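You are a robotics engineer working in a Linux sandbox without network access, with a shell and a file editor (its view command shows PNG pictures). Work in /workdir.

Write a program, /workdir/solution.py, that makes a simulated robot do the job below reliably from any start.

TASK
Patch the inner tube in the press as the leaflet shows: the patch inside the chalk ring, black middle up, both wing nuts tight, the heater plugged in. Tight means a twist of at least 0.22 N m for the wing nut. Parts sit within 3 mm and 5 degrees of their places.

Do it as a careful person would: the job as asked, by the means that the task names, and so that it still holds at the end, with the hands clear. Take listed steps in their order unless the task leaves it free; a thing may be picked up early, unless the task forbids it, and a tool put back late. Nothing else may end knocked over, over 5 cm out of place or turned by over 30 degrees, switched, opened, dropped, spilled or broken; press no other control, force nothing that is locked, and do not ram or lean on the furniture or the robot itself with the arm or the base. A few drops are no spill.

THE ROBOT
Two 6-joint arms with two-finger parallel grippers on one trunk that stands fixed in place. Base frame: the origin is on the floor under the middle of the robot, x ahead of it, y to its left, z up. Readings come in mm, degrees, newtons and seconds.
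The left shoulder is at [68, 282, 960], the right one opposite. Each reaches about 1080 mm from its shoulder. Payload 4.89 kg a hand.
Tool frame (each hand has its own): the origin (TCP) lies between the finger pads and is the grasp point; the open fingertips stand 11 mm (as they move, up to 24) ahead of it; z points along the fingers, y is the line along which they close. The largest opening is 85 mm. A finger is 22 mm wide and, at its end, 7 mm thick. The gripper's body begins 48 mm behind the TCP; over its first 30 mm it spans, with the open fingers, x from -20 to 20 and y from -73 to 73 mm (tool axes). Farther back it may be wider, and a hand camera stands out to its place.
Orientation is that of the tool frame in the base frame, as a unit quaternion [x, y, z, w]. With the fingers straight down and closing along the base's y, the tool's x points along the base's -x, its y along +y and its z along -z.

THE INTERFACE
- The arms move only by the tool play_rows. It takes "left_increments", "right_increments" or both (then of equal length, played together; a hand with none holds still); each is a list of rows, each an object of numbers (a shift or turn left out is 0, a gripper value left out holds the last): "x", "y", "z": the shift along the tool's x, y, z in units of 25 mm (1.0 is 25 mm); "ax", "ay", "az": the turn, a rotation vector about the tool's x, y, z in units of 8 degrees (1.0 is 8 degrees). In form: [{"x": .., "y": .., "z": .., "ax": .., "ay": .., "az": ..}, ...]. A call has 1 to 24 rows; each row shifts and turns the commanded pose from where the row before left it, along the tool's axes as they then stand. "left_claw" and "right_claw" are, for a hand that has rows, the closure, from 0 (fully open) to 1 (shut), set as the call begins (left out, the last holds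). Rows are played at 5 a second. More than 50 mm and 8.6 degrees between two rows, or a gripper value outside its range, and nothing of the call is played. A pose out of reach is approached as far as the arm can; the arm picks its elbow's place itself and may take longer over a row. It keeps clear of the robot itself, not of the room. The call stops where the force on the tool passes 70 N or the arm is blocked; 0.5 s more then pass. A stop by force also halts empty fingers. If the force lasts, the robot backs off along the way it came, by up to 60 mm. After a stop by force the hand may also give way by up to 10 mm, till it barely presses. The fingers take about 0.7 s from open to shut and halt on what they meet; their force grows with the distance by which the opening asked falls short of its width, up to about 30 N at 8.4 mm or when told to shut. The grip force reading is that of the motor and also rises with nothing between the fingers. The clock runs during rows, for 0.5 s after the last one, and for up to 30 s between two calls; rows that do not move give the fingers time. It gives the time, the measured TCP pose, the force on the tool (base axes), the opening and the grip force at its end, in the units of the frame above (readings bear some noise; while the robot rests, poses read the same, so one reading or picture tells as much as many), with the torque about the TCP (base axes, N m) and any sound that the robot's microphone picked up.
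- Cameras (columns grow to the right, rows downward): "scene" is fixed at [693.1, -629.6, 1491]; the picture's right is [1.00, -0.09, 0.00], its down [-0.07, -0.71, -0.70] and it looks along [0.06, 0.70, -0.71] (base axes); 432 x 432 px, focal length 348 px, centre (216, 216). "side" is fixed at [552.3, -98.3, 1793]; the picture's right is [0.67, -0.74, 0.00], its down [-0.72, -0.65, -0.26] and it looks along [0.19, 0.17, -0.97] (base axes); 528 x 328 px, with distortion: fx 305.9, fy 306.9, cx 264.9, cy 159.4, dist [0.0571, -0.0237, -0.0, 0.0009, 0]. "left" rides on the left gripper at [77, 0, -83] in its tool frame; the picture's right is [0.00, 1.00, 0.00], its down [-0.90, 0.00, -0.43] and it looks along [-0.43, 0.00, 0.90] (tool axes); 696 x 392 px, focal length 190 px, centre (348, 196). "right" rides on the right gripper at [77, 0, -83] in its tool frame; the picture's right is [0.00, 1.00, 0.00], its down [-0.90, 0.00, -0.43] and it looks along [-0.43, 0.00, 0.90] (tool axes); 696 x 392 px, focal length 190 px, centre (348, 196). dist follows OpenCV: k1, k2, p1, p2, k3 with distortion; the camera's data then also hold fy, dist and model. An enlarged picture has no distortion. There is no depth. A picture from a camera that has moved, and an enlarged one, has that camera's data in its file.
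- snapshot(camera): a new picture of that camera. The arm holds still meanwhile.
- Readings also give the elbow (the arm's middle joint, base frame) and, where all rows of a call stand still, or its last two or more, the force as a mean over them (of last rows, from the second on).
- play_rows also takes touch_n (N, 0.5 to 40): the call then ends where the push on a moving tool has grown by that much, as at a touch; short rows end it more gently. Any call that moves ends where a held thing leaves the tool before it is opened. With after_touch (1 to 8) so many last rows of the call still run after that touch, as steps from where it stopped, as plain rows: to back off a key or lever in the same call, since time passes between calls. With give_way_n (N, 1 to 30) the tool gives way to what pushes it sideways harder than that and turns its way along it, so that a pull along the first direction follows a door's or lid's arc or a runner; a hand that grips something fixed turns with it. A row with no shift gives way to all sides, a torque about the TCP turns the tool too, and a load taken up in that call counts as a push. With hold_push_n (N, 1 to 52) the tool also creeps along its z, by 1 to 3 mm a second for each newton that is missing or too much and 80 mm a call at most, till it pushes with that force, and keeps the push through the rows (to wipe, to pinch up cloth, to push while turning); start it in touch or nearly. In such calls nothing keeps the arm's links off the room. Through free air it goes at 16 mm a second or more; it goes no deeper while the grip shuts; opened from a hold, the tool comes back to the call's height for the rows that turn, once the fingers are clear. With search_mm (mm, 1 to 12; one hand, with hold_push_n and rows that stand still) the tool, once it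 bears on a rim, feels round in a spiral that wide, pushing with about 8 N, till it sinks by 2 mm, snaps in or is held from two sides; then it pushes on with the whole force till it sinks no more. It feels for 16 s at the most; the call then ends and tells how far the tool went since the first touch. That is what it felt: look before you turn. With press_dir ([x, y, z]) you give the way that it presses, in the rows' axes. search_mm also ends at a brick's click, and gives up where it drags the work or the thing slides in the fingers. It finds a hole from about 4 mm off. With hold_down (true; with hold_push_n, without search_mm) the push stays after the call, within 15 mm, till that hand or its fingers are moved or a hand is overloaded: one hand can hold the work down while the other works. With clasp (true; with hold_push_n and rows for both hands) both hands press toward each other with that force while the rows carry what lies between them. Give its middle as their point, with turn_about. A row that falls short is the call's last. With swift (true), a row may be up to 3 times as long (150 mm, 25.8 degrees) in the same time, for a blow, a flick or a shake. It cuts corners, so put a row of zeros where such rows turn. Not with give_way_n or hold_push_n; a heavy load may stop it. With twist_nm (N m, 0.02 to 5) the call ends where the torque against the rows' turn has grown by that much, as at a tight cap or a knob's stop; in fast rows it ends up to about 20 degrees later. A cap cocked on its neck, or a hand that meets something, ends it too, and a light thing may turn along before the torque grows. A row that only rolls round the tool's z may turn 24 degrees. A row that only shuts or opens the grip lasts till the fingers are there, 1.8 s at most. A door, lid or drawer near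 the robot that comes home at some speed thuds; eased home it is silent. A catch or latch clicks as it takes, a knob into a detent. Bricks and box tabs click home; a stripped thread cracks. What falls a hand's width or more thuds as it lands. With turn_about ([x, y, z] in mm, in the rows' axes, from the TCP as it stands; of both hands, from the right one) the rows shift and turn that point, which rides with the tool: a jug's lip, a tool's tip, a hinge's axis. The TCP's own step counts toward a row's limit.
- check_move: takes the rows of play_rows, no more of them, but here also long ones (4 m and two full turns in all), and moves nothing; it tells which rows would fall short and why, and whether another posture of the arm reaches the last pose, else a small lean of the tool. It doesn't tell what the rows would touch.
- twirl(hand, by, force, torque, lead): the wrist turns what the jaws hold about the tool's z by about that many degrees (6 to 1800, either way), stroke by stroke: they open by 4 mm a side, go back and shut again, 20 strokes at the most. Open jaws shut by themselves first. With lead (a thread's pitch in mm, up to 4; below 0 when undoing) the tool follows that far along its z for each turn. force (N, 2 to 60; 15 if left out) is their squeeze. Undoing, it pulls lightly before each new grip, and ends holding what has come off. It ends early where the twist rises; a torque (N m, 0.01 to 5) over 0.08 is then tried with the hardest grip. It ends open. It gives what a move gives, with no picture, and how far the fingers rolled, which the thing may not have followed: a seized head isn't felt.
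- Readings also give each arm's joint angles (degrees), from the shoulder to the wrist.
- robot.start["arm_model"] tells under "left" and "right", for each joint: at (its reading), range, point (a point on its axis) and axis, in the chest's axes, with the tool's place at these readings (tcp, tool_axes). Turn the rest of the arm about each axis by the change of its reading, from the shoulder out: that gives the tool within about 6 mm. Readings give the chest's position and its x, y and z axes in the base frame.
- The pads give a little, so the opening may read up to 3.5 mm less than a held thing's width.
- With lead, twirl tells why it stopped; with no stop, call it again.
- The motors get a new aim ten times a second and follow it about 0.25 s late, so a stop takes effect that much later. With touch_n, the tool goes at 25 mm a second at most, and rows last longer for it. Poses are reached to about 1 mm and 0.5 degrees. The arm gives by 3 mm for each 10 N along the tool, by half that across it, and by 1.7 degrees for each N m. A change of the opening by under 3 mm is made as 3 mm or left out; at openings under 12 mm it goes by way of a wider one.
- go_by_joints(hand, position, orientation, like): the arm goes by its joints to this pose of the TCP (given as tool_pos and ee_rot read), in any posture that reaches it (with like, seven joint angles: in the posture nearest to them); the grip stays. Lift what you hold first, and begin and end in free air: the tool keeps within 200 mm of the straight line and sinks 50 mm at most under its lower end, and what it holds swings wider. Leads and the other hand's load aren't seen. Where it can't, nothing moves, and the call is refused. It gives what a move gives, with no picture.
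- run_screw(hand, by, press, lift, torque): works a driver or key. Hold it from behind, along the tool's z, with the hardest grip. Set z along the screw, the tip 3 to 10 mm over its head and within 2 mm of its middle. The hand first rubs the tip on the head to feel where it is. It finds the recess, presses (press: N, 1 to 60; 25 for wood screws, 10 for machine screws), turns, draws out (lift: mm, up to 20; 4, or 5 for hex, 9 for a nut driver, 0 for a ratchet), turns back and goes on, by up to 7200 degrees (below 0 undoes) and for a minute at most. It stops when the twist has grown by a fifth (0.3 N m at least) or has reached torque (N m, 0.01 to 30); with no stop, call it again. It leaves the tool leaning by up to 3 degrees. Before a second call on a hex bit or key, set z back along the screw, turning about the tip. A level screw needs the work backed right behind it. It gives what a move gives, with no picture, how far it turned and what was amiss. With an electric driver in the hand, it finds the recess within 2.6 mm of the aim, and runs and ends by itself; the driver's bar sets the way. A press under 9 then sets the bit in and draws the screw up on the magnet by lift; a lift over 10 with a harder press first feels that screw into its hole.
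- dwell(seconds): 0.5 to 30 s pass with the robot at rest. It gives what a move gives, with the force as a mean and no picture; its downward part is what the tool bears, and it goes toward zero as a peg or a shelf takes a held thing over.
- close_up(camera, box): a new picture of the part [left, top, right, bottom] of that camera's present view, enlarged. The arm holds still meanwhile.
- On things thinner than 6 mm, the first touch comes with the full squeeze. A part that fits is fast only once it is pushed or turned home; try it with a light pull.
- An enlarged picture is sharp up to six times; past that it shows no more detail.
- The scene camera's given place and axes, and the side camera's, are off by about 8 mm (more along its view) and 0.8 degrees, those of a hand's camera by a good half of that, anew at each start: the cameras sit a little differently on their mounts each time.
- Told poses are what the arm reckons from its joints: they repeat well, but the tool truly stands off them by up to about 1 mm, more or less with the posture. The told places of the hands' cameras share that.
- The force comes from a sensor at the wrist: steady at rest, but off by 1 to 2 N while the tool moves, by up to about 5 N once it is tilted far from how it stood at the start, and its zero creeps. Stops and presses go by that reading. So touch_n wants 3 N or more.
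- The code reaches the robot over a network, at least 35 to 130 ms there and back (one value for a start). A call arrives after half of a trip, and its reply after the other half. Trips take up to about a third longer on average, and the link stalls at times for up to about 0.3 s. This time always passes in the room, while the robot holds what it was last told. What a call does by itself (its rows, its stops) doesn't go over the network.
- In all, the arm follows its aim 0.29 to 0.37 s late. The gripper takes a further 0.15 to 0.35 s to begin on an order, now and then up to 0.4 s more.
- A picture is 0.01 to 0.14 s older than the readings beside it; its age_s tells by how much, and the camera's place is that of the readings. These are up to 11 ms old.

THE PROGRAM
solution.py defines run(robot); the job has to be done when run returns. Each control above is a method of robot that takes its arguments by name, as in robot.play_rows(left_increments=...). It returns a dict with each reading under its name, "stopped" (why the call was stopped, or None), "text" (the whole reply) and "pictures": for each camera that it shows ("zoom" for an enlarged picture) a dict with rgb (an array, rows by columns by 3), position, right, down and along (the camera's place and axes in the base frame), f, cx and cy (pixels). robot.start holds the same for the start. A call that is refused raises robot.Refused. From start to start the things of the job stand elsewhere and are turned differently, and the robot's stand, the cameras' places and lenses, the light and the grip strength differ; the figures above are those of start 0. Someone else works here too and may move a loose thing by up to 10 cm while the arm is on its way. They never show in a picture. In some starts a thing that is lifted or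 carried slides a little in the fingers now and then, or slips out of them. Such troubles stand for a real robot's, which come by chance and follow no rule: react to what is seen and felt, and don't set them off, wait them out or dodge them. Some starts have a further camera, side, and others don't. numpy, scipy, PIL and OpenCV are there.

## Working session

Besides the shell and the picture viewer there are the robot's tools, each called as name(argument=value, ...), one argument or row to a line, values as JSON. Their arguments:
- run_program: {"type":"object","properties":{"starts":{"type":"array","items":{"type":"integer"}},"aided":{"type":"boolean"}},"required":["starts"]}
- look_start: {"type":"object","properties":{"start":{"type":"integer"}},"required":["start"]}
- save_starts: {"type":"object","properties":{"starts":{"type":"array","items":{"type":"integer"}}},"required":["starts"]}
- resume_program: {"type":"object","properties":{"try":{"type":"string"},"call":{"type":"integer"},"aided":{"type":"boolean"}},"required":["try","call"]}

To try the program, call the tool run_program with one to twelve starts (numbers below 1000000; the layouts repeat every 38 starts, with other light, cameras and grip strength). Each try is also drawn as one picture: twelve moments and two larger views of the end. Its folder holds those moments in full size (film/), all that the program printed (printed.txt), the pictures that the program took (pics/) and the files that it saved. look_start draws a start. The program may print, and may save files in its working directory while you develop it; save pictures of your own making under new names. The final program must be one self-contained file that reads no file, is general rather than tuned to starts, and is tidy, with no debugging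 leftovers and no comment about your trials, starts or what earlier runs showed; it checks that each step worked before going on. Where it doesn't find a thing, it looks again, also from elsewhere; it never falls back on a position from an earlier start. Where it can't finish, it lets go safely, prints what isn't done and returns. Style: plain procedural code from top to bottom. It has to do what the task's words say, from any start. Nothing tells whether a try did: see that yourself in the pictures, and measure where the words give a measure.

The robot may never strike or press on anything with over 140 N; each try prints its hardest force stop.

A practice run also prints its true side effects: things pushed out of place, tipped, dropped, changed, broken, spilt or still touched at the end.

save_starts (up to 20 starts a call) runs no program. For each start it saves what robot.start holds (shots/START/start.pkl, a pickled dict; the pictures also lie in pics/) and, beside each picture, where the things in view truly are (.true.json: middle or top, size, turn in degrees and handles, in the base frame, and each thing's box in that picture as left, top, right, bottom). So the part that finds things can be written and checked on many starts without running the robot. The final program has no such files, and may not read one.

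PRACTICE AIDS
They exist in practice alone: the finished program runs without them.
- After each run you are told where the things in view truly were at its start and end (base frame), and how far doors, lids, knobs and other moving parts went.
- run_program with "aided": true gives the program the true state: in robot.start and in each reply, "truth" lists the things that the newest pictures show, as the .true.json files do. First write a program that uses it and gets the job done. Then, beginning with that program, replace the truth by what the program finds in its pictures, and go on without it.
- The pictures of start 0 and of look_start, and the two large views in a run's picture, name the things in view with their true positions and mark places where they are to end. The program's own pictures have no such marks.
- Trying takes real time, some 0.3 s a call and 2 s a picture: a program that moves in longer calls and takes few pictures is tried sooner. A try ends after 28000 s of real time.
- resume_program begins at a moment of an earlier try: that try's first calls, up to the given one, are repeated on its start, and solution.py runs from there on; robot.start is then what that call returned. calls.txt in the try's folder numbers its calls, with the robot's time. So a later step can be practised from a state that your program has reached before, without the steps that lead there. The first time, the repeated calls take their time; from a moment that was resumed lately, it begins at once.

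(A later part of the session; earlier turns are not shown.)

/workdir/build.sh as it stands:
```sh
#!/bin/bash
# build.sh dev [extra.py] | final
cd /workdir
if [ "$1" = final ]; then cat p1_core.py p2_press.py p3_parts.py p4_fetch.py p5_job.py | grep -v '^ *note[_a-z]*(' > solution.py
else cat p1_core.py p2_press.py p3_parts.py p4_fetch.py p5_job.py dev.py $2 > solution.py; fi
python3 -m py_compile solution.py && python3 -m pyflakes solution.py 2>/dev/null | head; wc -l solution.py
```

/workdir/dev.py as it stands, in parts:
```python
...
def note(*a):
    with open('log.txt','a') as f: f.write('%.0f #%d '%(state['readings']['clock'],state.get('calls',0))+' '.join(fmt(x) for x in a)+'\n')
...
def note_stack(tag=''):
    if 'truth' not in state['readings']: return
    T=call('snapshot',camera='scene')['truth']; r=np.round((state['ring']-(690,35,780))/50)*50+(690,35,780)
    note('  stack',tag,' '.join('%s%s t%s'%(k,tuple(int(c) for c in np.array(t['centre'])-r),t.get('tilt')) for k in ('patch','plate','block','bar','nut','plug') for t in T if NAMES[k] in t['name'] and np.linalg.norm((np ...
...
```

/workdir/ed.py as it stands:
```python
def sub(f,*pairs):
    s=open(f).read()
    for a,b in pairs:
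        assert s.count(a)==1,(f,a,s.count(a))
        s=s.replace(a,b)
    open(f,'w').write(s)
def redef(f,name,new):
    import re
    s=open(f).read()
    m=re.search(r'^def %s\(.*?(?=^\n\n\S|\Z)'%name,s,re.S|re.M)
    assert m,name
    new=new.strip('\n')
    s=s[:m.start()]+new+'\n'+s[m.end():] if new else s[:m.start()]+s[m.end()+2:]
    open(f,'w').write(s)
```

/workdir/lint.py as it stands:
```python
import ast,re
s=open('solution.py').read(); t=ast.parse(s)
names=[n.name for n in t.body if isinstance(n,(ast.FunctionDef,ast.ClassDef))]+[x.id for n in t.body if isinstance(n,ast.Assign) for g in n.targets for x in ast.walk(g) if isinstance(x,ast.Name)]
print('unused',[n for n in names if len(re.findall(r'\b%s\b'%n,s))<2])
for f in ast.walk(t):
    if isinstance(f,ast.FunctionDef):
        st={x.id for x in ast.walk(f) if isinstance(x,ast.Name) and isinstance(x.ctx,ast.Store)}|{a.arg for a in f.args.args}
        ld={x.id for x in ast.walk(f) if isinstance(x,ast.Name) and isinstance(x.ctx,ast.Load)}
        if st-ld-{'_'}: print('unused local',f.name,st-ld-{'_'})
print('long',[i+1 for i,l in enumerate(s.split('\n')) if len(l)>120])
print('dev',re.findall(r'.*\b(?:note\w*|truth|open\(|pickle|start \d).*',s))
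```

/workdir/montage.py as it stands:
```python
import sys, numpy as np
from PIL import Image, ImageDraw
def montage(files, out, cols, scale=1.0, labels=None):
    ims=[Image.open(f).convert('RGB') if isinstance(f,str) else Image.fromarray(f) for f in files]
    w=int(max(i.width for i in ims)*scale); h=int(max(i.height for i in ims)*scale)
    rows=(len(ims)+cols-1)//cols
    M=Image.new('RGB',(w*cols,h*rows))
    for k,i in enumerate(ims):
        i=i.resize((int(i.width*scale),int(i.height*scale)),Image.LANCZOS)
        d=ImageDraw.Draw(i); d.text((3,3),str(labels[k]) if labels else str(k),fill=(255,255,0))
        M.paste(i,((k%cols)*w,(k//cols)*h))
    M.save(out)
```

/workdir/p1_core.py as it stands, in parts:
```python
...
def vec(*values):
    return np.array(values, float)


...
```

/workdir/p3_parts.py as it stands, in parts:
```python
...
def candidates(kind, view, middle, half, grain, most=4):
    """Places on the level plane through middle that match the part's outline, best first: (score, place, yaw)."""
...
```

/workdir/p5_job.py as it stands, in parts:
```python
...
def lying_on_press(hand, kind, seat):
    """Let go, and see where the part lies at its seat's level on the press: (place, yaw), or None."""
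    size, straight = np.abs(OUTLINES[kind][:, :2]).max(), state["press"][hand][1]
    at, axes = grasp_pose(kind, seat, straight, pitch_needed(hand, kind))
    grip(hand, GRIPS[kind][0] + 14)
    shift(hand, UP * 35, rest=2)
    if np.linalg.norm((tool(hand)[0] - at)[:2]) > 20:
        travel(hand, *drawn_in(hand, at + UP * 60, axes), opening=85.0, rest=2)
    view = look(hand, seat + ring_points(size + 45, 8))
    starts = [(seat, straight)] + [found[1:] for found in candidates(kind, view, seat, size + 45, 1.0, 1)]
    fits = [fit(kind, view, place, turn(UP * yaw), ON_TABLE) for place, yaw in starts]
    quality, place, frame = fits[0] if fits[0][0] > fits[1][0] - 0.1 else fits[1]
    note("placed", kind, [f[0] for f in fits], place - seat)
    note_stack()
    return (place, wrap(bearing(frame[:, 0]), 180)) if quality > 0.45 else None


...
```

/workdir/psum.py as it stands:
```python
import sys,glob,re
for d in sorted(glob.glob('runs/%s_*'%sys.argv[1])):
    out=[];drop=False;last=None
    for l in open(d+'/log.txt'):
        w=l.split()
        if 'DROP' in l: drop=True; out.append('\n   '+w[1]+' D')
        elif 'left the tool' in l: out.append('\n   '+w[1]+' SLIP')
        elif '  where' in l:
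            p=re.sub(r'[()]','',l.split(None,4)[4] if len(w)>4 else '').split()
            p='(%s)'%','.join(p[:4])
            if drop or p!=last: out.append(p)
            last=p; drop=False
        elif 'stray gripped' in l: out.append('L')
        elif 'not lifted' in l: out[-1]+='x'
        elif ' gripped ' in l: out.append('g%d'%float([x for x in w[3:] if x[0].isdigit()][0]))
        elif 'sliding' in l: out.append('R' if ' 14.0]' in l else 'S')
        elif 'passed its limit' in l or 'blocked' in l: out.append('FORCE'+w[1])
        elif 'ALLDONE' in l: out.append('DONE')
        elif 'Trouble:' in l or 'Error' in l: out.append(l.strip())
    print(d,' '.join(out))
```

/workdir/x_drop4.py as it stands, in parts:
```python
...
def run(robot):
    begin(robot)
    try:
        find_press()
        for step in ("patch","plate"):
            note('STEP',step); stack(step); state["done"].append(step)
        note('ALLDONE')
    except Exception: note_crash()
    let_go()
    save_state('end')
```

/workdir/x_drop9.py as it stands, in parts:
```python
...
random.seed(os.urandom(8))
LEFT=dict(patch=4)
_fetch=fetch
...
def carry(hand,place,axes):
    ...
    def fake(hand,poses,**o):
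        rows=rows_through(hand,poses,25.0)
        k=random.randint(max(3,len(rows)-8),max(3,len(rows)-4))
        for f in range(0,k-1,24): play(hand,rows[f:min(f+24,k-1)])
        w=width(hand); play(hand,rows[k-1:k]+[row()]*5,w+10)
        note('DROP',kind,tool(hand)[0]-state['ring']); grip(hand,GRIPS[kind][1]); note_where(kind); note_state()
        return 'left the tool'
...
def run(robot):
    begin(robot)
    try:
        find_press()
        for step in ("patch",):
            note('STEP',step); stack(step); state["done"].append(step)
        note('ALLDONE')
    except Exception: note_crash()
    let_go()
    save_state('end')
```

```bash
cd /workdir && python3 -c "
from montage import montage
n=['056','067','068','071','073','083','086','088','099']
montage(['runs/131_start235/pics/%s_zoom.png'%k for k in n],'m1.png',3,0.6,n)"; sed -n 52,90p runs/131_start235/calls.txt | tr '\n' ';'
```

```text
52 89.4 s play_rows;53 91.1 s play_rows;54 91.2 s close_up;55 91.3 s close_up;56 94.4 s play_rows;57 94.5 s close_up;58 97.0 s play_rows;59 97.1 s close_up;60 98.1 s play_rows;61 101.4 s play_rows;62 103.7 s play_rows;63 106.6 s play_rows;64 108.0 s play_rows;65 109.7 s play_rows;66 111.6 s play_rows;67 111.7 s close_up;68 113.6 s play_rows;69 113.7 s close_up;70 119.3 s play_rows;71 119.3 s close_up;72 122.9 s play_rows;73 125.5 s play_rows;74 126.6 s play_rows;75 128.2 s play_rows;76 129.5 s play_rows;77 132.3 s play_rows;78 136.5 s play_rows;79 136.6 s close_up;80 142.2 s play_rows;81 142.2 s close_up;82 148.9 s play_rows;83 149.0 s close_up;84 154.6 s play_rows;85 154.6 s close_up;86 158.2 s play_rows;87 160.6 s play_rows;88 161.7 s play_rows;89 163.3 s play_rows;90 164.5 s play_rows;
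```

View /workdir/m1.png

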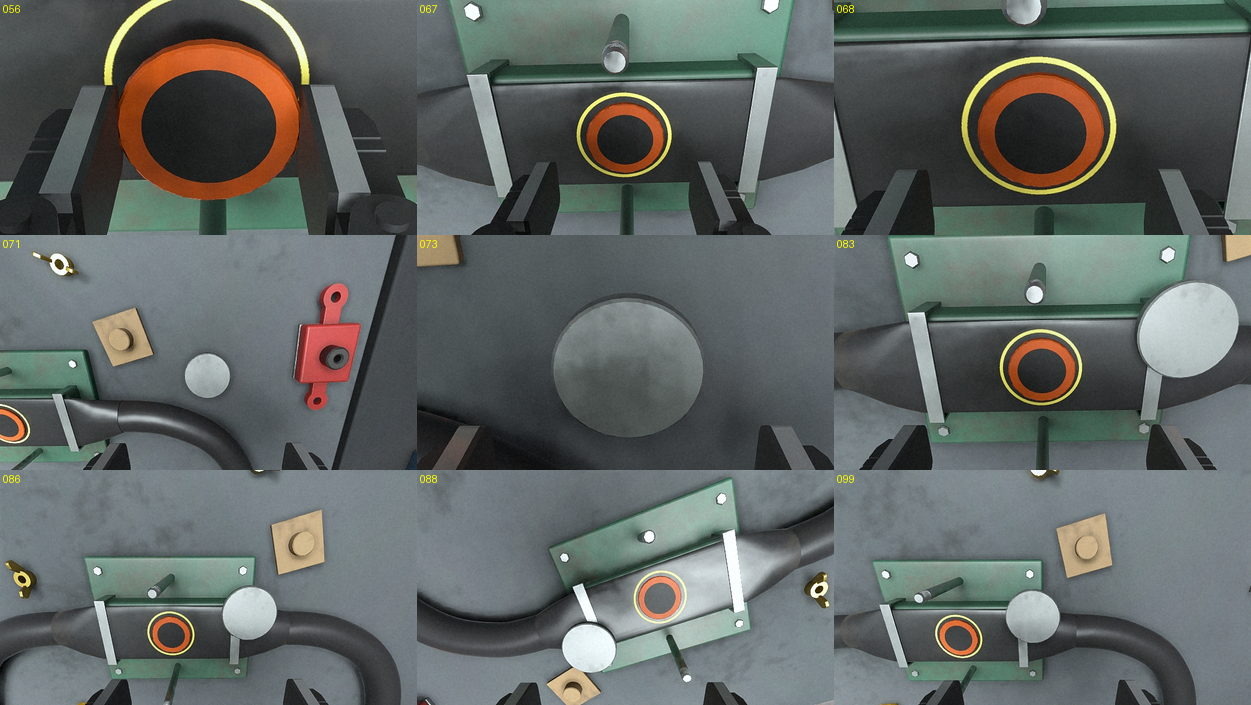

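```bash
cd /workdir && python3 - <<'E'
from ed import *
sub('p5_job.py',("candidates(kind, view, seat, size + 45, 1.0, 1)]","candidates(kind, view, seat, size + vec(45, 75), 1.0, 1)]"))
s=open('x_drop9.py').read().replace("dict(patch=4)","dict(plate=4)").replace('for step in ("patch",):','for step in ("patch","plate"):').replace("max(3,len(rows)-8),max(3,len(rows)-4)","max(3,len(rows)-8),max(3,len(rows)-3)").replace("note('ALLDONE')","note('ALLDONE'); note_stack()")
open('x_drop10.py','w').write(s)
E
grep -n "vec(45, 75)" p5_job.py | awk '{print length($0)}'; ./build.sh dev x_drop10.py
```

```text
118
1784 solution.py
```

run_program(
  starts=[160,163,165,167,169,171,173,179,182,197,205,235],
  aided=true,
)

```text
start 160: the program ran to its end; ended at 289 s after 222 calls; force stops 0; side effects: none; picture: runs/132_start160/film.png
truly, at the start (base frame, mm): rubber patch middle [744.0, 82.0, 761.0], turned -102.0 degrees; round mould plate middle [724.0, -36.0, 744.0], turned 0.0 degrees; heater block middle [704.0, 225.0, 762.0], turned 29.0 degrees; clamp bar middle [777.0, -325.0, 745.0], turned 96.0 degrees; wing nut middle [915.0, -243.0, 750.0], turned -136.0 degrees; wing nut middle [772.0, -386.0, 750.0], turned -45.0 degrees; heater plug middle [989.0, -215.0, 749.0], turned 82.0 degrees; patch rest middle [744.0, 82.0, 750.0], turned -102.0 degrees
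truly, at the end (base frame, mm): rubber patch middle [841.0, -65.0, 781.0], turned -126.0 degrees; round mould plate middle [840.0, -65.0, 787.0], turned -35.0 degrees; heater block middle [704.0, 225.0, 762.0], turned 29.0 degrees; clamp bar middle [777.0, -325.0, 745.0], turned 96.0 degrees; wing nut middle [915.0, -243.0, 750.0], turned -136.0 degrees; wing nut middle [772.0, -386.0, 750.0], turned -45.0 degrees; heater plug middle [989.0, -215.0, 749.0], turned 82.0 degrees; blue lead middle [729.0, 461.0, 743.0]; orange lead middle [729.0, 559.0, 743.0]

start 163: the program ran to its end; ended at 282 s after 205 calls; force stops 0; side effects: none; picture: runs/132_start163/film.png
truly, at the start (base frame, mm): rubber patch middle [636.0, -28.0, 761.0], turned -125.0 degrees; round mould plate middle [667.0, -165.0, 744.0], turned -105.0 degrees; heater block middle [690.0, 125.0, 762.0], turned 47.0 degrees; clamp bar middle [687.0, -411.0, 745.0], turned -106.0 degrees; wing nut middle [606.0, -295.0, 750.0], turned 124.0 degrees; wing nut middle [731.0, -313.0, 750.0], turned 75.0 degrees; heater plug middle [953.0, -287.0, 749.0], turned 84.0 degrees; patch rest middle [636.0, -28.0, 750.0], turned -125.0 degrees; blue lead middle [679.0, 361.0, 743.0]; blue plug middle [776.0, 338.0, 746.0], turned -90.0 degrees; blue plug middle [776.0, 384.0, 746.0], turned -90.0 degrees
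truly, at the end (base frame, mm): rubber patch middle [790.0, -165.0, 781.0], turned -147.0 degrees; round mould plate middle [791.0, -165.0, 787.0], turned -168.0 degrees; heater block middle [690.0, 125.0, 762.0], turned 47.0 degrees; clamp bar middle [687.0, -411.0, 745.0], turned -106.0 degrees; wing nut middle [606.0, -295.0, 750.0], turned 124.0 degrees; wing nut middle [747.0, -367.0, 750.0], turned -10.0 degrees; heater plug middle [953.0, -287.0, 749.0], turned 84.0 degrees; orange lead middle [679.0, 459.0, 743.0]; blue lead middle [679.0, 361.0, 743.0]; orange plug middle [776.0, 436.0, 746.0], turned -90.0 degrees; orange plug middle [776.0, 482.0, 746.0], turned -90.0 degrees

start 165: the program ran to its end; ended at 293 s after 207 calls; force stops 0; side effects: none; picture: runs/132_start165/film.png
truly, at the start (base frame, mm): rubber patch middle [709.0, 96.0, 761.0], turned -86.0 degrees; round mould plate middle [706.0, -82.0, 744.0], turned 157.0 degrees; heater block middle [759.0, 266.0, 762.0], turned -137.0 degrees; clamp bar middle [763.0, -336.0, 745.0], turned -61.0 degrees; wing nut middle [698.0, -219.0, 750.0], turned 22.0 degrees; wing nut middle [764.0, -221.0, 750.0], turned 144.0 degrees; heater plug middle [974.0, -171.0, 749.0], turned 83.0 degrees; patch rest middle [709.0, 96.0, 750.0], turned -86.0 degrees; blue lead middle [729.0, 461.0, 743.0]; blue plug middle [826.0, 438.0, 746.0], turned -90.0 degrees
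truly, at the end (base frame, mm): rubber patch middle [840.0, -64.0, 781.0], turned -97.0 degrees; round mould plate middle [838.0, -64.0, 787.0], turned 70.0 degrees; heater block middle [759.0, 266.0, 762.0], turned -137.0 degrees; clamp bar middle [763.0, -336.0, 745.0], turned -61.0 degrees; wing nut middle [698.0, -219.0, 750.0], turned 22.0 degrees; wing nut middle [764.0, -221.0, 750.0], turned 144.0 degrees; heater plug middle [974.0, -171.0, 749.0], turned 83.0 degrees; blue lead middle [729.0, 461.0, 743.0]; orange lead middle [729.0, 559.0, 743.0]

start 167: the program ran to its end; ended at 134 s after 95 calls; force stops 0; side effects: none; picture: runs/132_start167/film.png
truly, at the start (base frame, mm): rubber patch middle [677.0, 23.0, 761.0], turned -68.0 degrees; round mould plate middle [686.0, 110.0, 744.0], turned -91.0 degrees; heater block middle [696.0, 246.0, 762.0], turned -3.0 degrees; clamp bar middle [715.0, -394.0, 745.0], turned -70.0 degrees; wing nut middle [624.0, -145.0, 750.0], turned 112.0 degrees; wing nut middle [641.0, -81.0, 750.0], turned 138.0 degrees; heater plug middle [909.0, -248.0, 749.0], turned 88.0 degrees; patch rest middle [677.0, 23.0, 750.0], turned -68.0 degrees; blue lead middle [679.0, 411.0, 743.0]
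truly, at the end (base frame, mm): rubber patch middle [791.0, -115.0, 781.0], turned -90.0 degrees; round mould plate middle [791.0, -116.0, 787.0], turned -114.0 degrees; heater block middle [696.0, 246.0, 762.0], turned -3.0 degrees; clamp bar middle [715.0, -394.0, 745.0], turned -70.0 degrees; wing nut middle [624.0, -145.0, 750.0], turned 112.0 degrees; wing nut middle [641.0, -81.0, 750.0], turned 138.0 degrees; heater plug middle [909.0, -248.0, 749.0], turned 88.0 degrees; blue lead middle [679.0, 411.0, 743.0]; orange lead middle [679.0, 509.0, 743.0]; blue plug middle [776.0, 434.0, 746.0], turned -90.0 degrees; orange plug middle [776.0, 486.0, 746.0], turned -90.0 degrees

start 169: the program ran to its end; ended at 285 s after 195 calls; force stops 0; side effects: none; picture: runs/132_start169/film.png
truly, at the start (base frame, mm): rubber patch middle [666.0, 31.0, 761.0], turned -100.0 degrees; round mould plate middle [695.0, 260.0, 744.0], turned 18.0 degrees; heater block middle [816.0, 305.0, 762.0], turned -81.0 degrees; clamp bar middle [977.0, -344.0, 745.0], turned 72.0 degrees; wing nut middle [811.0, -357.0, 750.0], turned -45.0 degrees; wing nut middle [675.0, -197.0, 750.0], turned -76.0 degrees; heater plug middle [961.0, -153.0, 749.0], turned 83.0 degrees; patch rest middle [666.0, 31.0, 750.0], turned -100.0 degrees
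truly, at the end (base frame, mm): rubber patch middle [841.0, -14.0, 781.0], turned -121.0 degrees; round mould plate middle [841.0, -15.0, 787.0], turned -30.0 degrees; heater block middle [816.0, 305.0, 762.0], turned -81.0 degrees; clamp bar middle [977.0, -344.0, 745.0], turned 72.0 degrees; wing nut middle [811.0, -357.0, 750.0], turned -45.0 degrees; wing nut middle [675.0, -197.0, 750.0], turned -76.0 degrees; heater plug middle [961.0, -153.0, 749.0], turned 83.0 degrees; blue lead middle [729.0, 511.0, 743.0]

start 171: the program ran to its end; ended at 377 s after 283 calls; force stops 0; side effects: none; picture: runs/132_start171/film.png
truly, at the start (base frame, mm): rubber patch middle [696.0, 18.0, 761.0], turned -81.0 degrees; round mould plate middle [630.0, -128.0, 744.0], turned 136.0 degrees; heater block middle [720.0, 168.0, 762.0], turned 110.0 degrees; clamp bar middle [716.0, -457.0, 745.0], turned 84.0 degrees; wing nut middle [703.0, -345.0, 750.0], turned -30.0 degrees; wing nut middle [660.0, -285.0, 750.0], turned -54.0 degrees; heater plug middle [899.0, -240.0, 749.0], turned 96.0 degrees; blue lead middle [679.0, 361.0, 743.0]; blue plug middle [776.0, 338.0, 746.0], turned -90.0 degrees; patch rest middle [696.0, 18.0, 750.0], turned -81.0 degrees; blue plug middle [776.0, 384.0, 746.0], turned -90.0 degrees; orange lead middle [679.0, 459.0, 743.0]; orange plug middle [776.0, 436.0, 746.0], turned -90.0 degrees; orange plug middle [776.0, 482.0, 746.0], turned -90.0 degrees
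truly, at the end (base frame, mm): rubber patch middle [791.0, -165.0, 781.0], turned -54.0 degrees; round mould plate middle [790.0, -165.0, 787.0], turned 61.0 degrees; heater block middle [720.0, 168.0, 762.0], turned 110.0 degrees; clamp bar middle [716.0, -457.0, 745.0], turned 84.0 degrees; wing nut middle [703.0, -345.0, 750.0], turned -30.0 degrees; wing nut middle [660.0, -285.0, 750.0], turned -54.0 degrees; heater plug middle [899.0, -240.0, 749.0], turned 96.0 degrees; orange lead middle [679.0, 459.0, 743.0]; blue lead middle [679.0, 361.0, 743.0]; orange plug middle [776.0, 436.0, 746.0], turned -90.0 degrees; orange plug middle [776.0, 482.0, 746.0], turned -90.0 degrees

start 173: the program ran to its end; ended at 274 s after 195 calls; force stops 0; side effects: none; picture: runs/132_start173/film.png
truly, at the start (base frame, mm): rubber patch middle [685.0, 132.0, 761.0], turned -73.0 degrees; round mould plate middle [735.0, 271.0, 744.0], turned -43.0 degrees; heater block middle [656.0, 404.0, 762.0], turned 24.0 degrees; clamp bar middle [793.0, -265.0, 745.0], turned 85.0 degrees; wing nut middle [707.0, -3.0, 750.0], turned -170.0 degrees; wing nut middle [691.0, -149.0, 750.0], turned -92.0 degrees; heater plug middle [999.0, -80.0, 749.0], turned 86.0 degrees; patch rest middle [685.0, 132.0, 750.0], turned -73.0 degrees
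truly, at the end (base frame, mm): rubber patch middle [840.0, 36.0, 781.0], turned -92.0 degrees; round mould plate middle [840.0, 36.0, 787.0], turned -101.0 degrees; heater block middle [656.0, 404.0, 762.0], turned 24.0 degrees; clamp bar middle [793.0, -265.0, 745.0], turned 85.0 degrees; wing nut middle [707.0, -3.0, 750.0], turned -170.0 degrees; wing nut middle [691.0, -149.0, 750.0], turned -92.0 degrees; heater plug middle [999.0, -80.0, 749.0], turned 86.0 degrees; blue lead middle [729.0, 561.0, 743.0]

start 179: the program ran to its end; ended at 199 s after 146 calls; force stops 0; side effects: none; picture: runs/132_start179/film.png
truly, at the start (base frame, mm): rubber patch middle [655.0, 101.0, 761.0], turned -65.0 degrees; round mould plate middle [613.0, -55.0, 744.0], turned -23.0 degrees; heater block middle [624.0, 322.0, 762.0], turned 37.0 degrees; clamp bar middle [685.0, -374.0, 745.0], turned -89.0 degrees; wing nut middle [612.0, -201.0, 750.0], turned -34.0 degrees; wing nut middle [669.0, -274.0, 750.0], turned 71.0 degrees; heater plug middle [885.0, -194.0, 749.0], turned 91.0 degrees; patch rest middle [655.0, 101.0, 750.0], turned -65.0 degrees; heater lead middle [954.0, -200.0, 744.0]
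truly, at the end (base frame, mm): rubber patch middle [740.0, -64.0, 781.0], turned -102.0 degrees; round mould plate middle [741.0, -65.0, 787.0], turned 114.0 degrees; heater block middle [624.0, 322.0, 762.0], turned 37.0 degrees; clamp bar middle [685.0, -374.0, 745.0], turned -89.0 degrees; wing nut middle [612.0, -201.0, 750.0], turned -34.0 degrees; wing nut middle [669.0, -274.0, 750.0], turned 71.0 degrees; heater plug middle [885.0, -194.0, 749.0], turned 91.0 degrees; blue lead middle [629.0, 461.0, 743.0]; orange lead middle [629.0, 559.0, 743.0]; blue plug middle [726.0, 438.0, 746.0], turned -90.0 degrees; blue plug middle [726.0, 484.0, 746.0], turned -90.0 degrees; orange plug middle [726.0, 536.0, 746.0], turned -90.0 degrees; orange plug middle [726.0, 582.0, 746.0], turned -90.0 degrees

start 182: the program ran to its end; ended at 375 s after 260 calls; force stops 0; side effects: none; picture: runs/132_start182/film.png
truly, at the start (base frame, mm): rubber patch middle [741.0, 56.0, 761.0], turned -62.0 degrees; round mould plate middle [701.0, 93.0, 744.0], turned 140.0 degrees; heater block middle [733.0, 194.0, 762.0], turned 92.0 degrees; clamp bar middle [802.0, -321.0, 745.0], turned 114.0 degrees; wing nut middle [713.0, -161.0, 750.0], turned 164.0 degrees; wing nut middle [669.0, 111.0, 750.0], turned -95.0 degrees; heater plug middle [997.0, -200.0, 749.0], turned 83.0 degrees; patch rest middle [741.0, 56.0, 750.0], turned -62.0 degrees
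truly, at the end (base frame, mm): rubber patch middle [841.0, -65.0, 781.0], turned -85.0 degrees; round mould plate middle [842.0, -65.0, 787.0], turned -132.0 degrees; heater block middle [733.0, 194.0, 762.0], turned 92.0 degrees; clamp bar middle [802.0, -321.0, 745.0], turned 114.0 degrees; wing nut middle [713.0, -161.0, 750.0], turned 164.0 degrees; wing nut middle [669.0, 111.0, 750.0], turned -95.0 degrees; heater plug middle [997.0, -200.0, 749.0], turned 83.0 degrees; blue lead middle [729.0, 461.0, 743.0]; orange lead middle [729.0, 559.0, 743.0]

start 197: the program ran to its end; ended at 357 s after 238 calls; force stops 0; side effects: none; picture: runs/132_start197/film.png
truly, at the start (base frame, mm): rubber patch middle [704.0, 69.0, 761.0], turned -75.0 degrees; round mould plate middle [747.0, 160.0, 744.0], turned -103.0 degrees; heater block middle [720.0, 287.0, 762.0], turned 92.0 degrees; clamp bar middle [641.0, -329.0, 745.0], turned 165.0 degrees; wing nut middle [738.0, -227.0, 750.0], turned 5.0 degrees; wing nut middle [636.0, 21.0, 750.0], turned 66.0 degrees; heater plug middle [918.0, -199.0, 749.0], turned 94.0 degrees; patch rest middle [704.0, 69.0, 750.0], turned -75.0 degrees; blue lead middle [679.0, 461.0, 743.0]; blue plug middle [776.0, 438.0, 746.0], turned -90.0 degrees; blue plug middle [776.0, 484.0, 746.0], turned -90.0 degrees; orange lead middle [679.0, 559.0, 743.0]; orange plug middle [776.0, 536.0, 746.0], turned -90.0 degrees
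truly, at the end (base frame, mm): rubber patch middle [791.0, -65.0, 781.0], turned -96.0 degrees; round mould plate middle [791.0, -65.0, 787.0], turned -133.0 degrees; heater block middle [720.0, 287.0, 762.0], turned 92.0 degrees; clamp bar middle [641.0, -329.0, 745.0], turned 165.0 degrees; wing nut middle [738.0, -227.0, 750.0], turned 5.0 degrees; wing nut middle [636.0, 21.0, 750.0], turned 66.0 degrees; heater plug middle [918.0, -199.0, 749.0], turned 94.0 degrees; blue lead middle [679.0, 461.0, 743.0]; orange lead middle [679.0, 559.0, 743.0]; blue plug middle [776.0, 438.0, 746.0], turned -90.0 degrees

start 205: the program ran to its end; ended at 339 s after 256 calls; force stops 0; side effects: none; picture: runs/132_start205/film.png
truly, at the start (base frame, mm): rubber patch middle [677.0, 23.0, 761.0], turned -68.0 degrees; round mould plate middle [686.0, 110.0, 744.0], turned -91.0 degrees; heater block middle [696.0, 246.0, 762.0], turned -3.0 degrees; clamp bar middle [715.0, -394.0, 745.0], turned -70.0 degrees; wing nut middle [624.0, -145.0, 750.0], turned 112.0 degrees; wing nut middle [641.0, -81.0, 750.0], turned 138.0 degrees; heater plug middle [909.0, -248.0, 749.0], turned 88.0 degrees; patch rest middle [677.0, 23.0, 750.0], turned -68.0 degrees
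truly, at the end (base frame, mm): rubber patch middle [791.0, -115.0, 781.0], turned -90.0 degrees; round mould plate middle [791.0, -115.0, 787.0], turned 104.0 degrees; heater block middle [696.0, 246.0, 762.0], turned -3.0 degrees; clamp bar middle [715.0, -394.0, 745.0], turned -70.0 degrees; wing nut middle [624.0, -145.0, 750.0], turned 112.0 degrees; wing nut middle [641.0, -81.0, 750.0], turned 138.0 degrees; heater plug middle [909.0, -248.0, 749.0], turned 88.0 degrees; blue lead middle [679.0, 411.0, 743.0]; orange lead middle [679.0, 509.0, 743.0]; blue plug middle [776.0, 434.0, 746.0], turned -90.0 degrees; orange plug middle [776.0, 486.0, 746.0], turned -90.0 degrees

start 235: the program ran to its end; ended at 265 s after 190 calls; force stops 0; side effects: none; picture: runs/132_start235/film.png
truly, at the start (base frame, mm): rubber patch middle [704.0, 69.0, 761.0], turned -75.0 degrees; round mould plate middle [747.0, 160.0, 744.0], turned -103.0 degrees; heater block middle [720.0, 286.0, 762.0], turned 92.0 degrees; clamp bar middle [641.0, -329.0, 745.0], turned 165.0 degrees; wing nut middle [738.0, -227.0, 750.0], turned 5.0 degrees; wing nut middle [636.0, 21.0, 750.0], turned 66.0 degrees; heater plug middle [918.0, -200.0, 749.0], turned 94.0 degrees; patch rest middle [704.0, 69.0, 750.0], turned -75.0 degrees
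truly, at the end (base frame, mm): rubber patch middle [791.0, -65.0, 781.0], turned -110.0 degrees; round mould plate middle [790.0, -65.0, 787.0], turned 78.0 degrees; heater block middle [720.0, 286.0, 762.0], turned 92.0 degrees; clamp bar middle [641.0, -329.0, 745.0], turned 165.0 degrees; wing nut middle [738.0, -227.0, 750.0], turned 5.0 degrees; wing nut middle [636.0, 21.0, 750.0], turned 66.0 degrees; heater plug middle [918.0, -200.0, 749.0], turned 94.0 degrees; blue lead middle [679.0, 461.0, 743.0]; orange lead middle [679.0, 559.0, 743.0]; blue plug middle [776.0, 438.0, 746.0], turned -90.0 degrees; blue plug middle [776.0, 484.0, 746.0], turned -90.0 degrees
```

```bash
cd /workdir; python3 psum.py 132; for d in runs/132_*; do echo $d; grep -E "placed plate|stack" $d/log.txt | tail -3 | cut -c1-150; done
```

```text
runs/132_start160 (-96,147,-19,0) g39 (-116,29,-36,0) g53 
   #70 D (-97,81,-30,15) (-162,89,-36,0) g53 
   #98 D (-58,103,-28,18) g69 g61 S (-47,156,-36,0) g53 
   #166 D (-52,151,-36,0) g53 
   #188 D (-55,152,-36,0) g53 DONE
runs/132_start163 (-154,137,-19,0) g39 (-123,0,-36,0) g46 (-169,-87,-36,0) g54 
   #84 D (-89,-117,-36,180) g54 
   #109 D (-71,-113,-30,166) g68 g54 
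   #146 D (-57,-138,-36,0) g53 
   #168 D (-105,-126,-36,180) g54 DONE
runs/132_start165 (-131,161,-19,0) g37 (-130,161,-19,0) g36 (-130,160,-19,0) L (-157,-97,-39,0) g39 (-134,-17,-36,0) g54 
   #110 D (-97,-81,-30,15) g54 
   #130 D (-105,-64,-36,0) g53 
   #152 D (-89,-82,-28,18) g53 
   #173 D (-86,-82,-28,20) g54 DONE
runs/132_start167 (-113,138,-19,0) g40 (-104,225,-36,0) g53 
   #68 D (-23,72,6,0) g53 DONE
runs/132_start169 (-174,46,-19,0) g40 (-145,275,-36,0) g54 
   #74 D (-75,164,-36,0) g54 
   #94 D (-49,125,-36,0) g46 (-41,130,-36,0) g54 
   #136 D (-54,129,-36,0) g54 
   #162 D (-74,149,-36,180) g53 DONE
runs/132_start171 (-94,183,-19,0) g38 
   #46 SLIP (-67,146,-35,10) g39 g39 (-160,37,-36,0) g54 
   #113 D (-57,100,-27,20) g61 g68 S (-56,153,-36,0) g54 
   #182 D (-52,131,-36,0) g54 
   #207 D (-99,104,-36,180) g53 
   #231 D (-73,101,-28,161) g53 g53 DONE
runs/132_start173 (-155,97,-19,0) g37 (-154,97,-19,0) g40 (-105,236,-36,0) (-175,184,-36,0) g53 
   #95 D (-175,185,-36,0) g54 
   #116 D (-171,181,-36,0) g54 
   #138 D (-156,165,-36,0) g53 
   #160 D (-155,166,-36,0) g53 DONE
runs/132_start179 (-85,166,-19,0) g39 (-127,10,-36,0) g53 
   #73 D (-104,119,-36,180) g54 
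   #97 D (-59,130,-36,180) g53 
   #122 D (-24,80,6,179) g53 DONE
runs/132_start182 (-99,121,-19,0) g40 (-139,158,-36,0) g54 
   #73 D (-48,127,-36,0) g69 g61 S (-46,181,-36,0) g54 
   #147 D (-33,123,-17,52) g58 (-47,111,-29,15) g68 g68 S (-43,166,-36,0) g54 
   #233 D (-22,71,6,0) g53 DONE
runs/132_start197 (-86,134,-19,0) g39 (-43,225,-36,0) g53 
   #64 D (-43,144,-24,29) g53 
   #89 D (-51,115,-30,14) g46 (-53,118,-36,0) g68 S (-42,171,-36,0) g54 
   #159 D (-85,122,-32,172) g54 
   #184 D (-53,125,-36,180) g52 (-59,127,-36,180) g53 DONE
runs/132_start205 (-113,138,-19,0) g40 (-104,225,-36,0) g53 
   #70 D (-65,160,-36,0) g54 
   #90 D (-40,116,-19,45) g61 (-51,108,-29,16) g68 g68 S (-47,162,-36,0) g54 
   #167 D (-68,212,-36,0) g53 
   #189 D (-59,131,-36,0) g61 g54 
   #222 SLIP (-52,124,-36,0) g53 DONE
runs/132_start235 (-86,134,-19,0) g39 (-43,225,-36,0) g53 
   #68 D (-55,118,-32,171) g68 g53 
   #111 D (-65,166,-32,8) g53 
   #133 D (-52,151,-36,0) g53 
   #156 D (-74,134,-32,172) g53 DONE
runs/132_start160
285 #219 placed plate (0.98 0.98) [-0.32 0.18 -0.00]
285 #220   stack  patch(1,0,1) t0 plate(0,0,7) t0
285 #221   stack  patch(1,0,1) t0 plate(0,0,7) t0
runs/132_start163
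278 #202 placed plate (1.00 1.00) [0.62 0.02 -0.00]
278 #203   stack  patch(0,0,1) t0 plate(1,0,7) t180
278 #204   stack  patch(0,0,1) t0 plate(1,0,7) t180
runs/132_start165
289 #204 placed plate (1.00 1.00) [-1.32 0.86 -0.00]
289 #205   stack  patch(0,1,1) t0 plate(-2,1,7) t0
289 #206   stack  patch(0,1,1) t0 plate(-2,1,7) t0
runs/132_start167
130 #92 placed plate (1.00 1.00) [0.92 -0.66 -0.00]
130 #93   stack  patch(1,0,1) t0 plate(1,-1,7) t0
130 #94   stack  patch(1,0,1) t0 plate(1,-1,7) t0
runs/132_start169
280 #192 placed plate (1.00 1.00) [0.15 -0.01 -0.00]
280 #193   stack  patch(1,1,1) t0 plate(1,0,7) t180
280 #194   stack  patch(1,1,1) t0 plate(1,0,7) t180
runs/132_start171
373 #280 placed plate (1.00 1.00) [-0.28 0.16 -0.00]
373 #281   stack  patch(1,0,1) t0 plate(0,0,7) t180
373 #282   stack  patch(1,0,1) t0 plate(0,0,7) t180
runs/132_start173
269 #192 placed plate (1.00 1.00) [-0.56 0.06 -0.00]
269 #193   stack  patch(0,1,1) t0 plate(0,1,7) t0
269 #194   stack  patch(0,1,1) t0 plate(0,1,7) t0
runs/132_start179
195 #143 placed plate (1.00 1.00) [0.72 0.60 -0.00]
195 #144   stack  patch(0,1,1) t0 plate(1,0,7) t180
195 #145   stack  patch(0,1,1) t0 plate(1,0,7) t180
runs/132_start182
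370 #257 placed plate (1.00 1.00) [1.39 0.58 -0.00]
370 #258   stack  patch(1,0,1) t0 plate(2,0,7) t0
370 #259   stack  patch(1,0,1) t0 plate(2,0,7) t0
runs/132_start197
353 #235 placed plate (1.00 1.00) [0.28 -0.38 -0.00]
353 #236   stack  patch(1,0,1) t0 plate(1,0,7) t180
353 #237   stack  patch(1,0,1) t0 plate(1,0,7) t180
runs/132_start205
336 #253 placed plate (1.00 1.00) [-0.02 0.23 -0.00]
336 #254   stack  patch(1,0,1) t0 plate(1,0,7) t0
336 #255   stack  patch(1,0,1) t0 plate(1,0,7) t0
runs/132_start235
261 #187 placed plate (0.99 0.99) [-0.41 0.09 -0.00]
261 #188   stack  patch(1,0,1) t0 plate(0,0,7) t180
261 #189   stack  patch(1,0,1) t0 plate(0,0,7) t180
```

View /workdir/m_plate_faces.png

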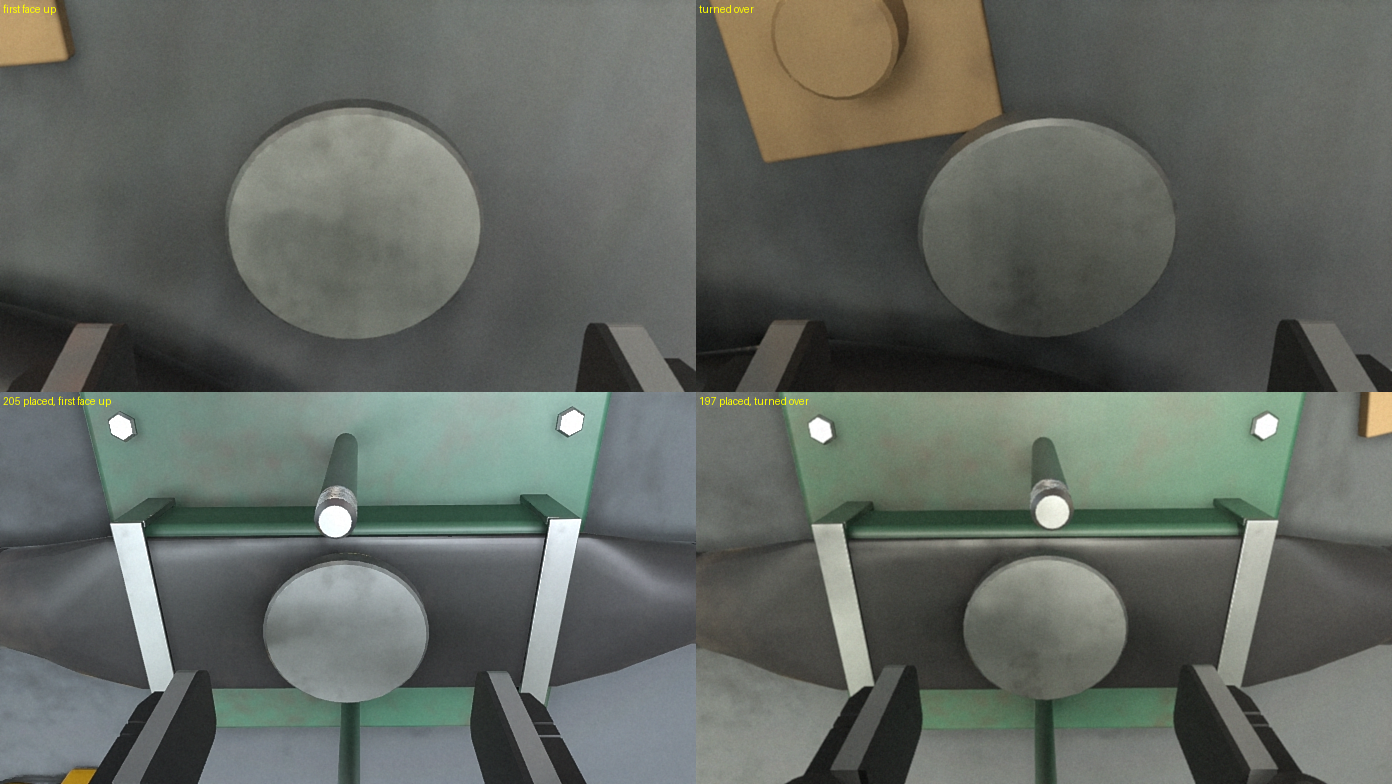

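```bash
cd /workdir && ./build.sh final; python3 lint.py; cp solution.py final_v12.py; mkdir -p old/v12; cp p?_*.py old/v12/
```

```text
1638 solution.py
unused []
long []
dev []
```

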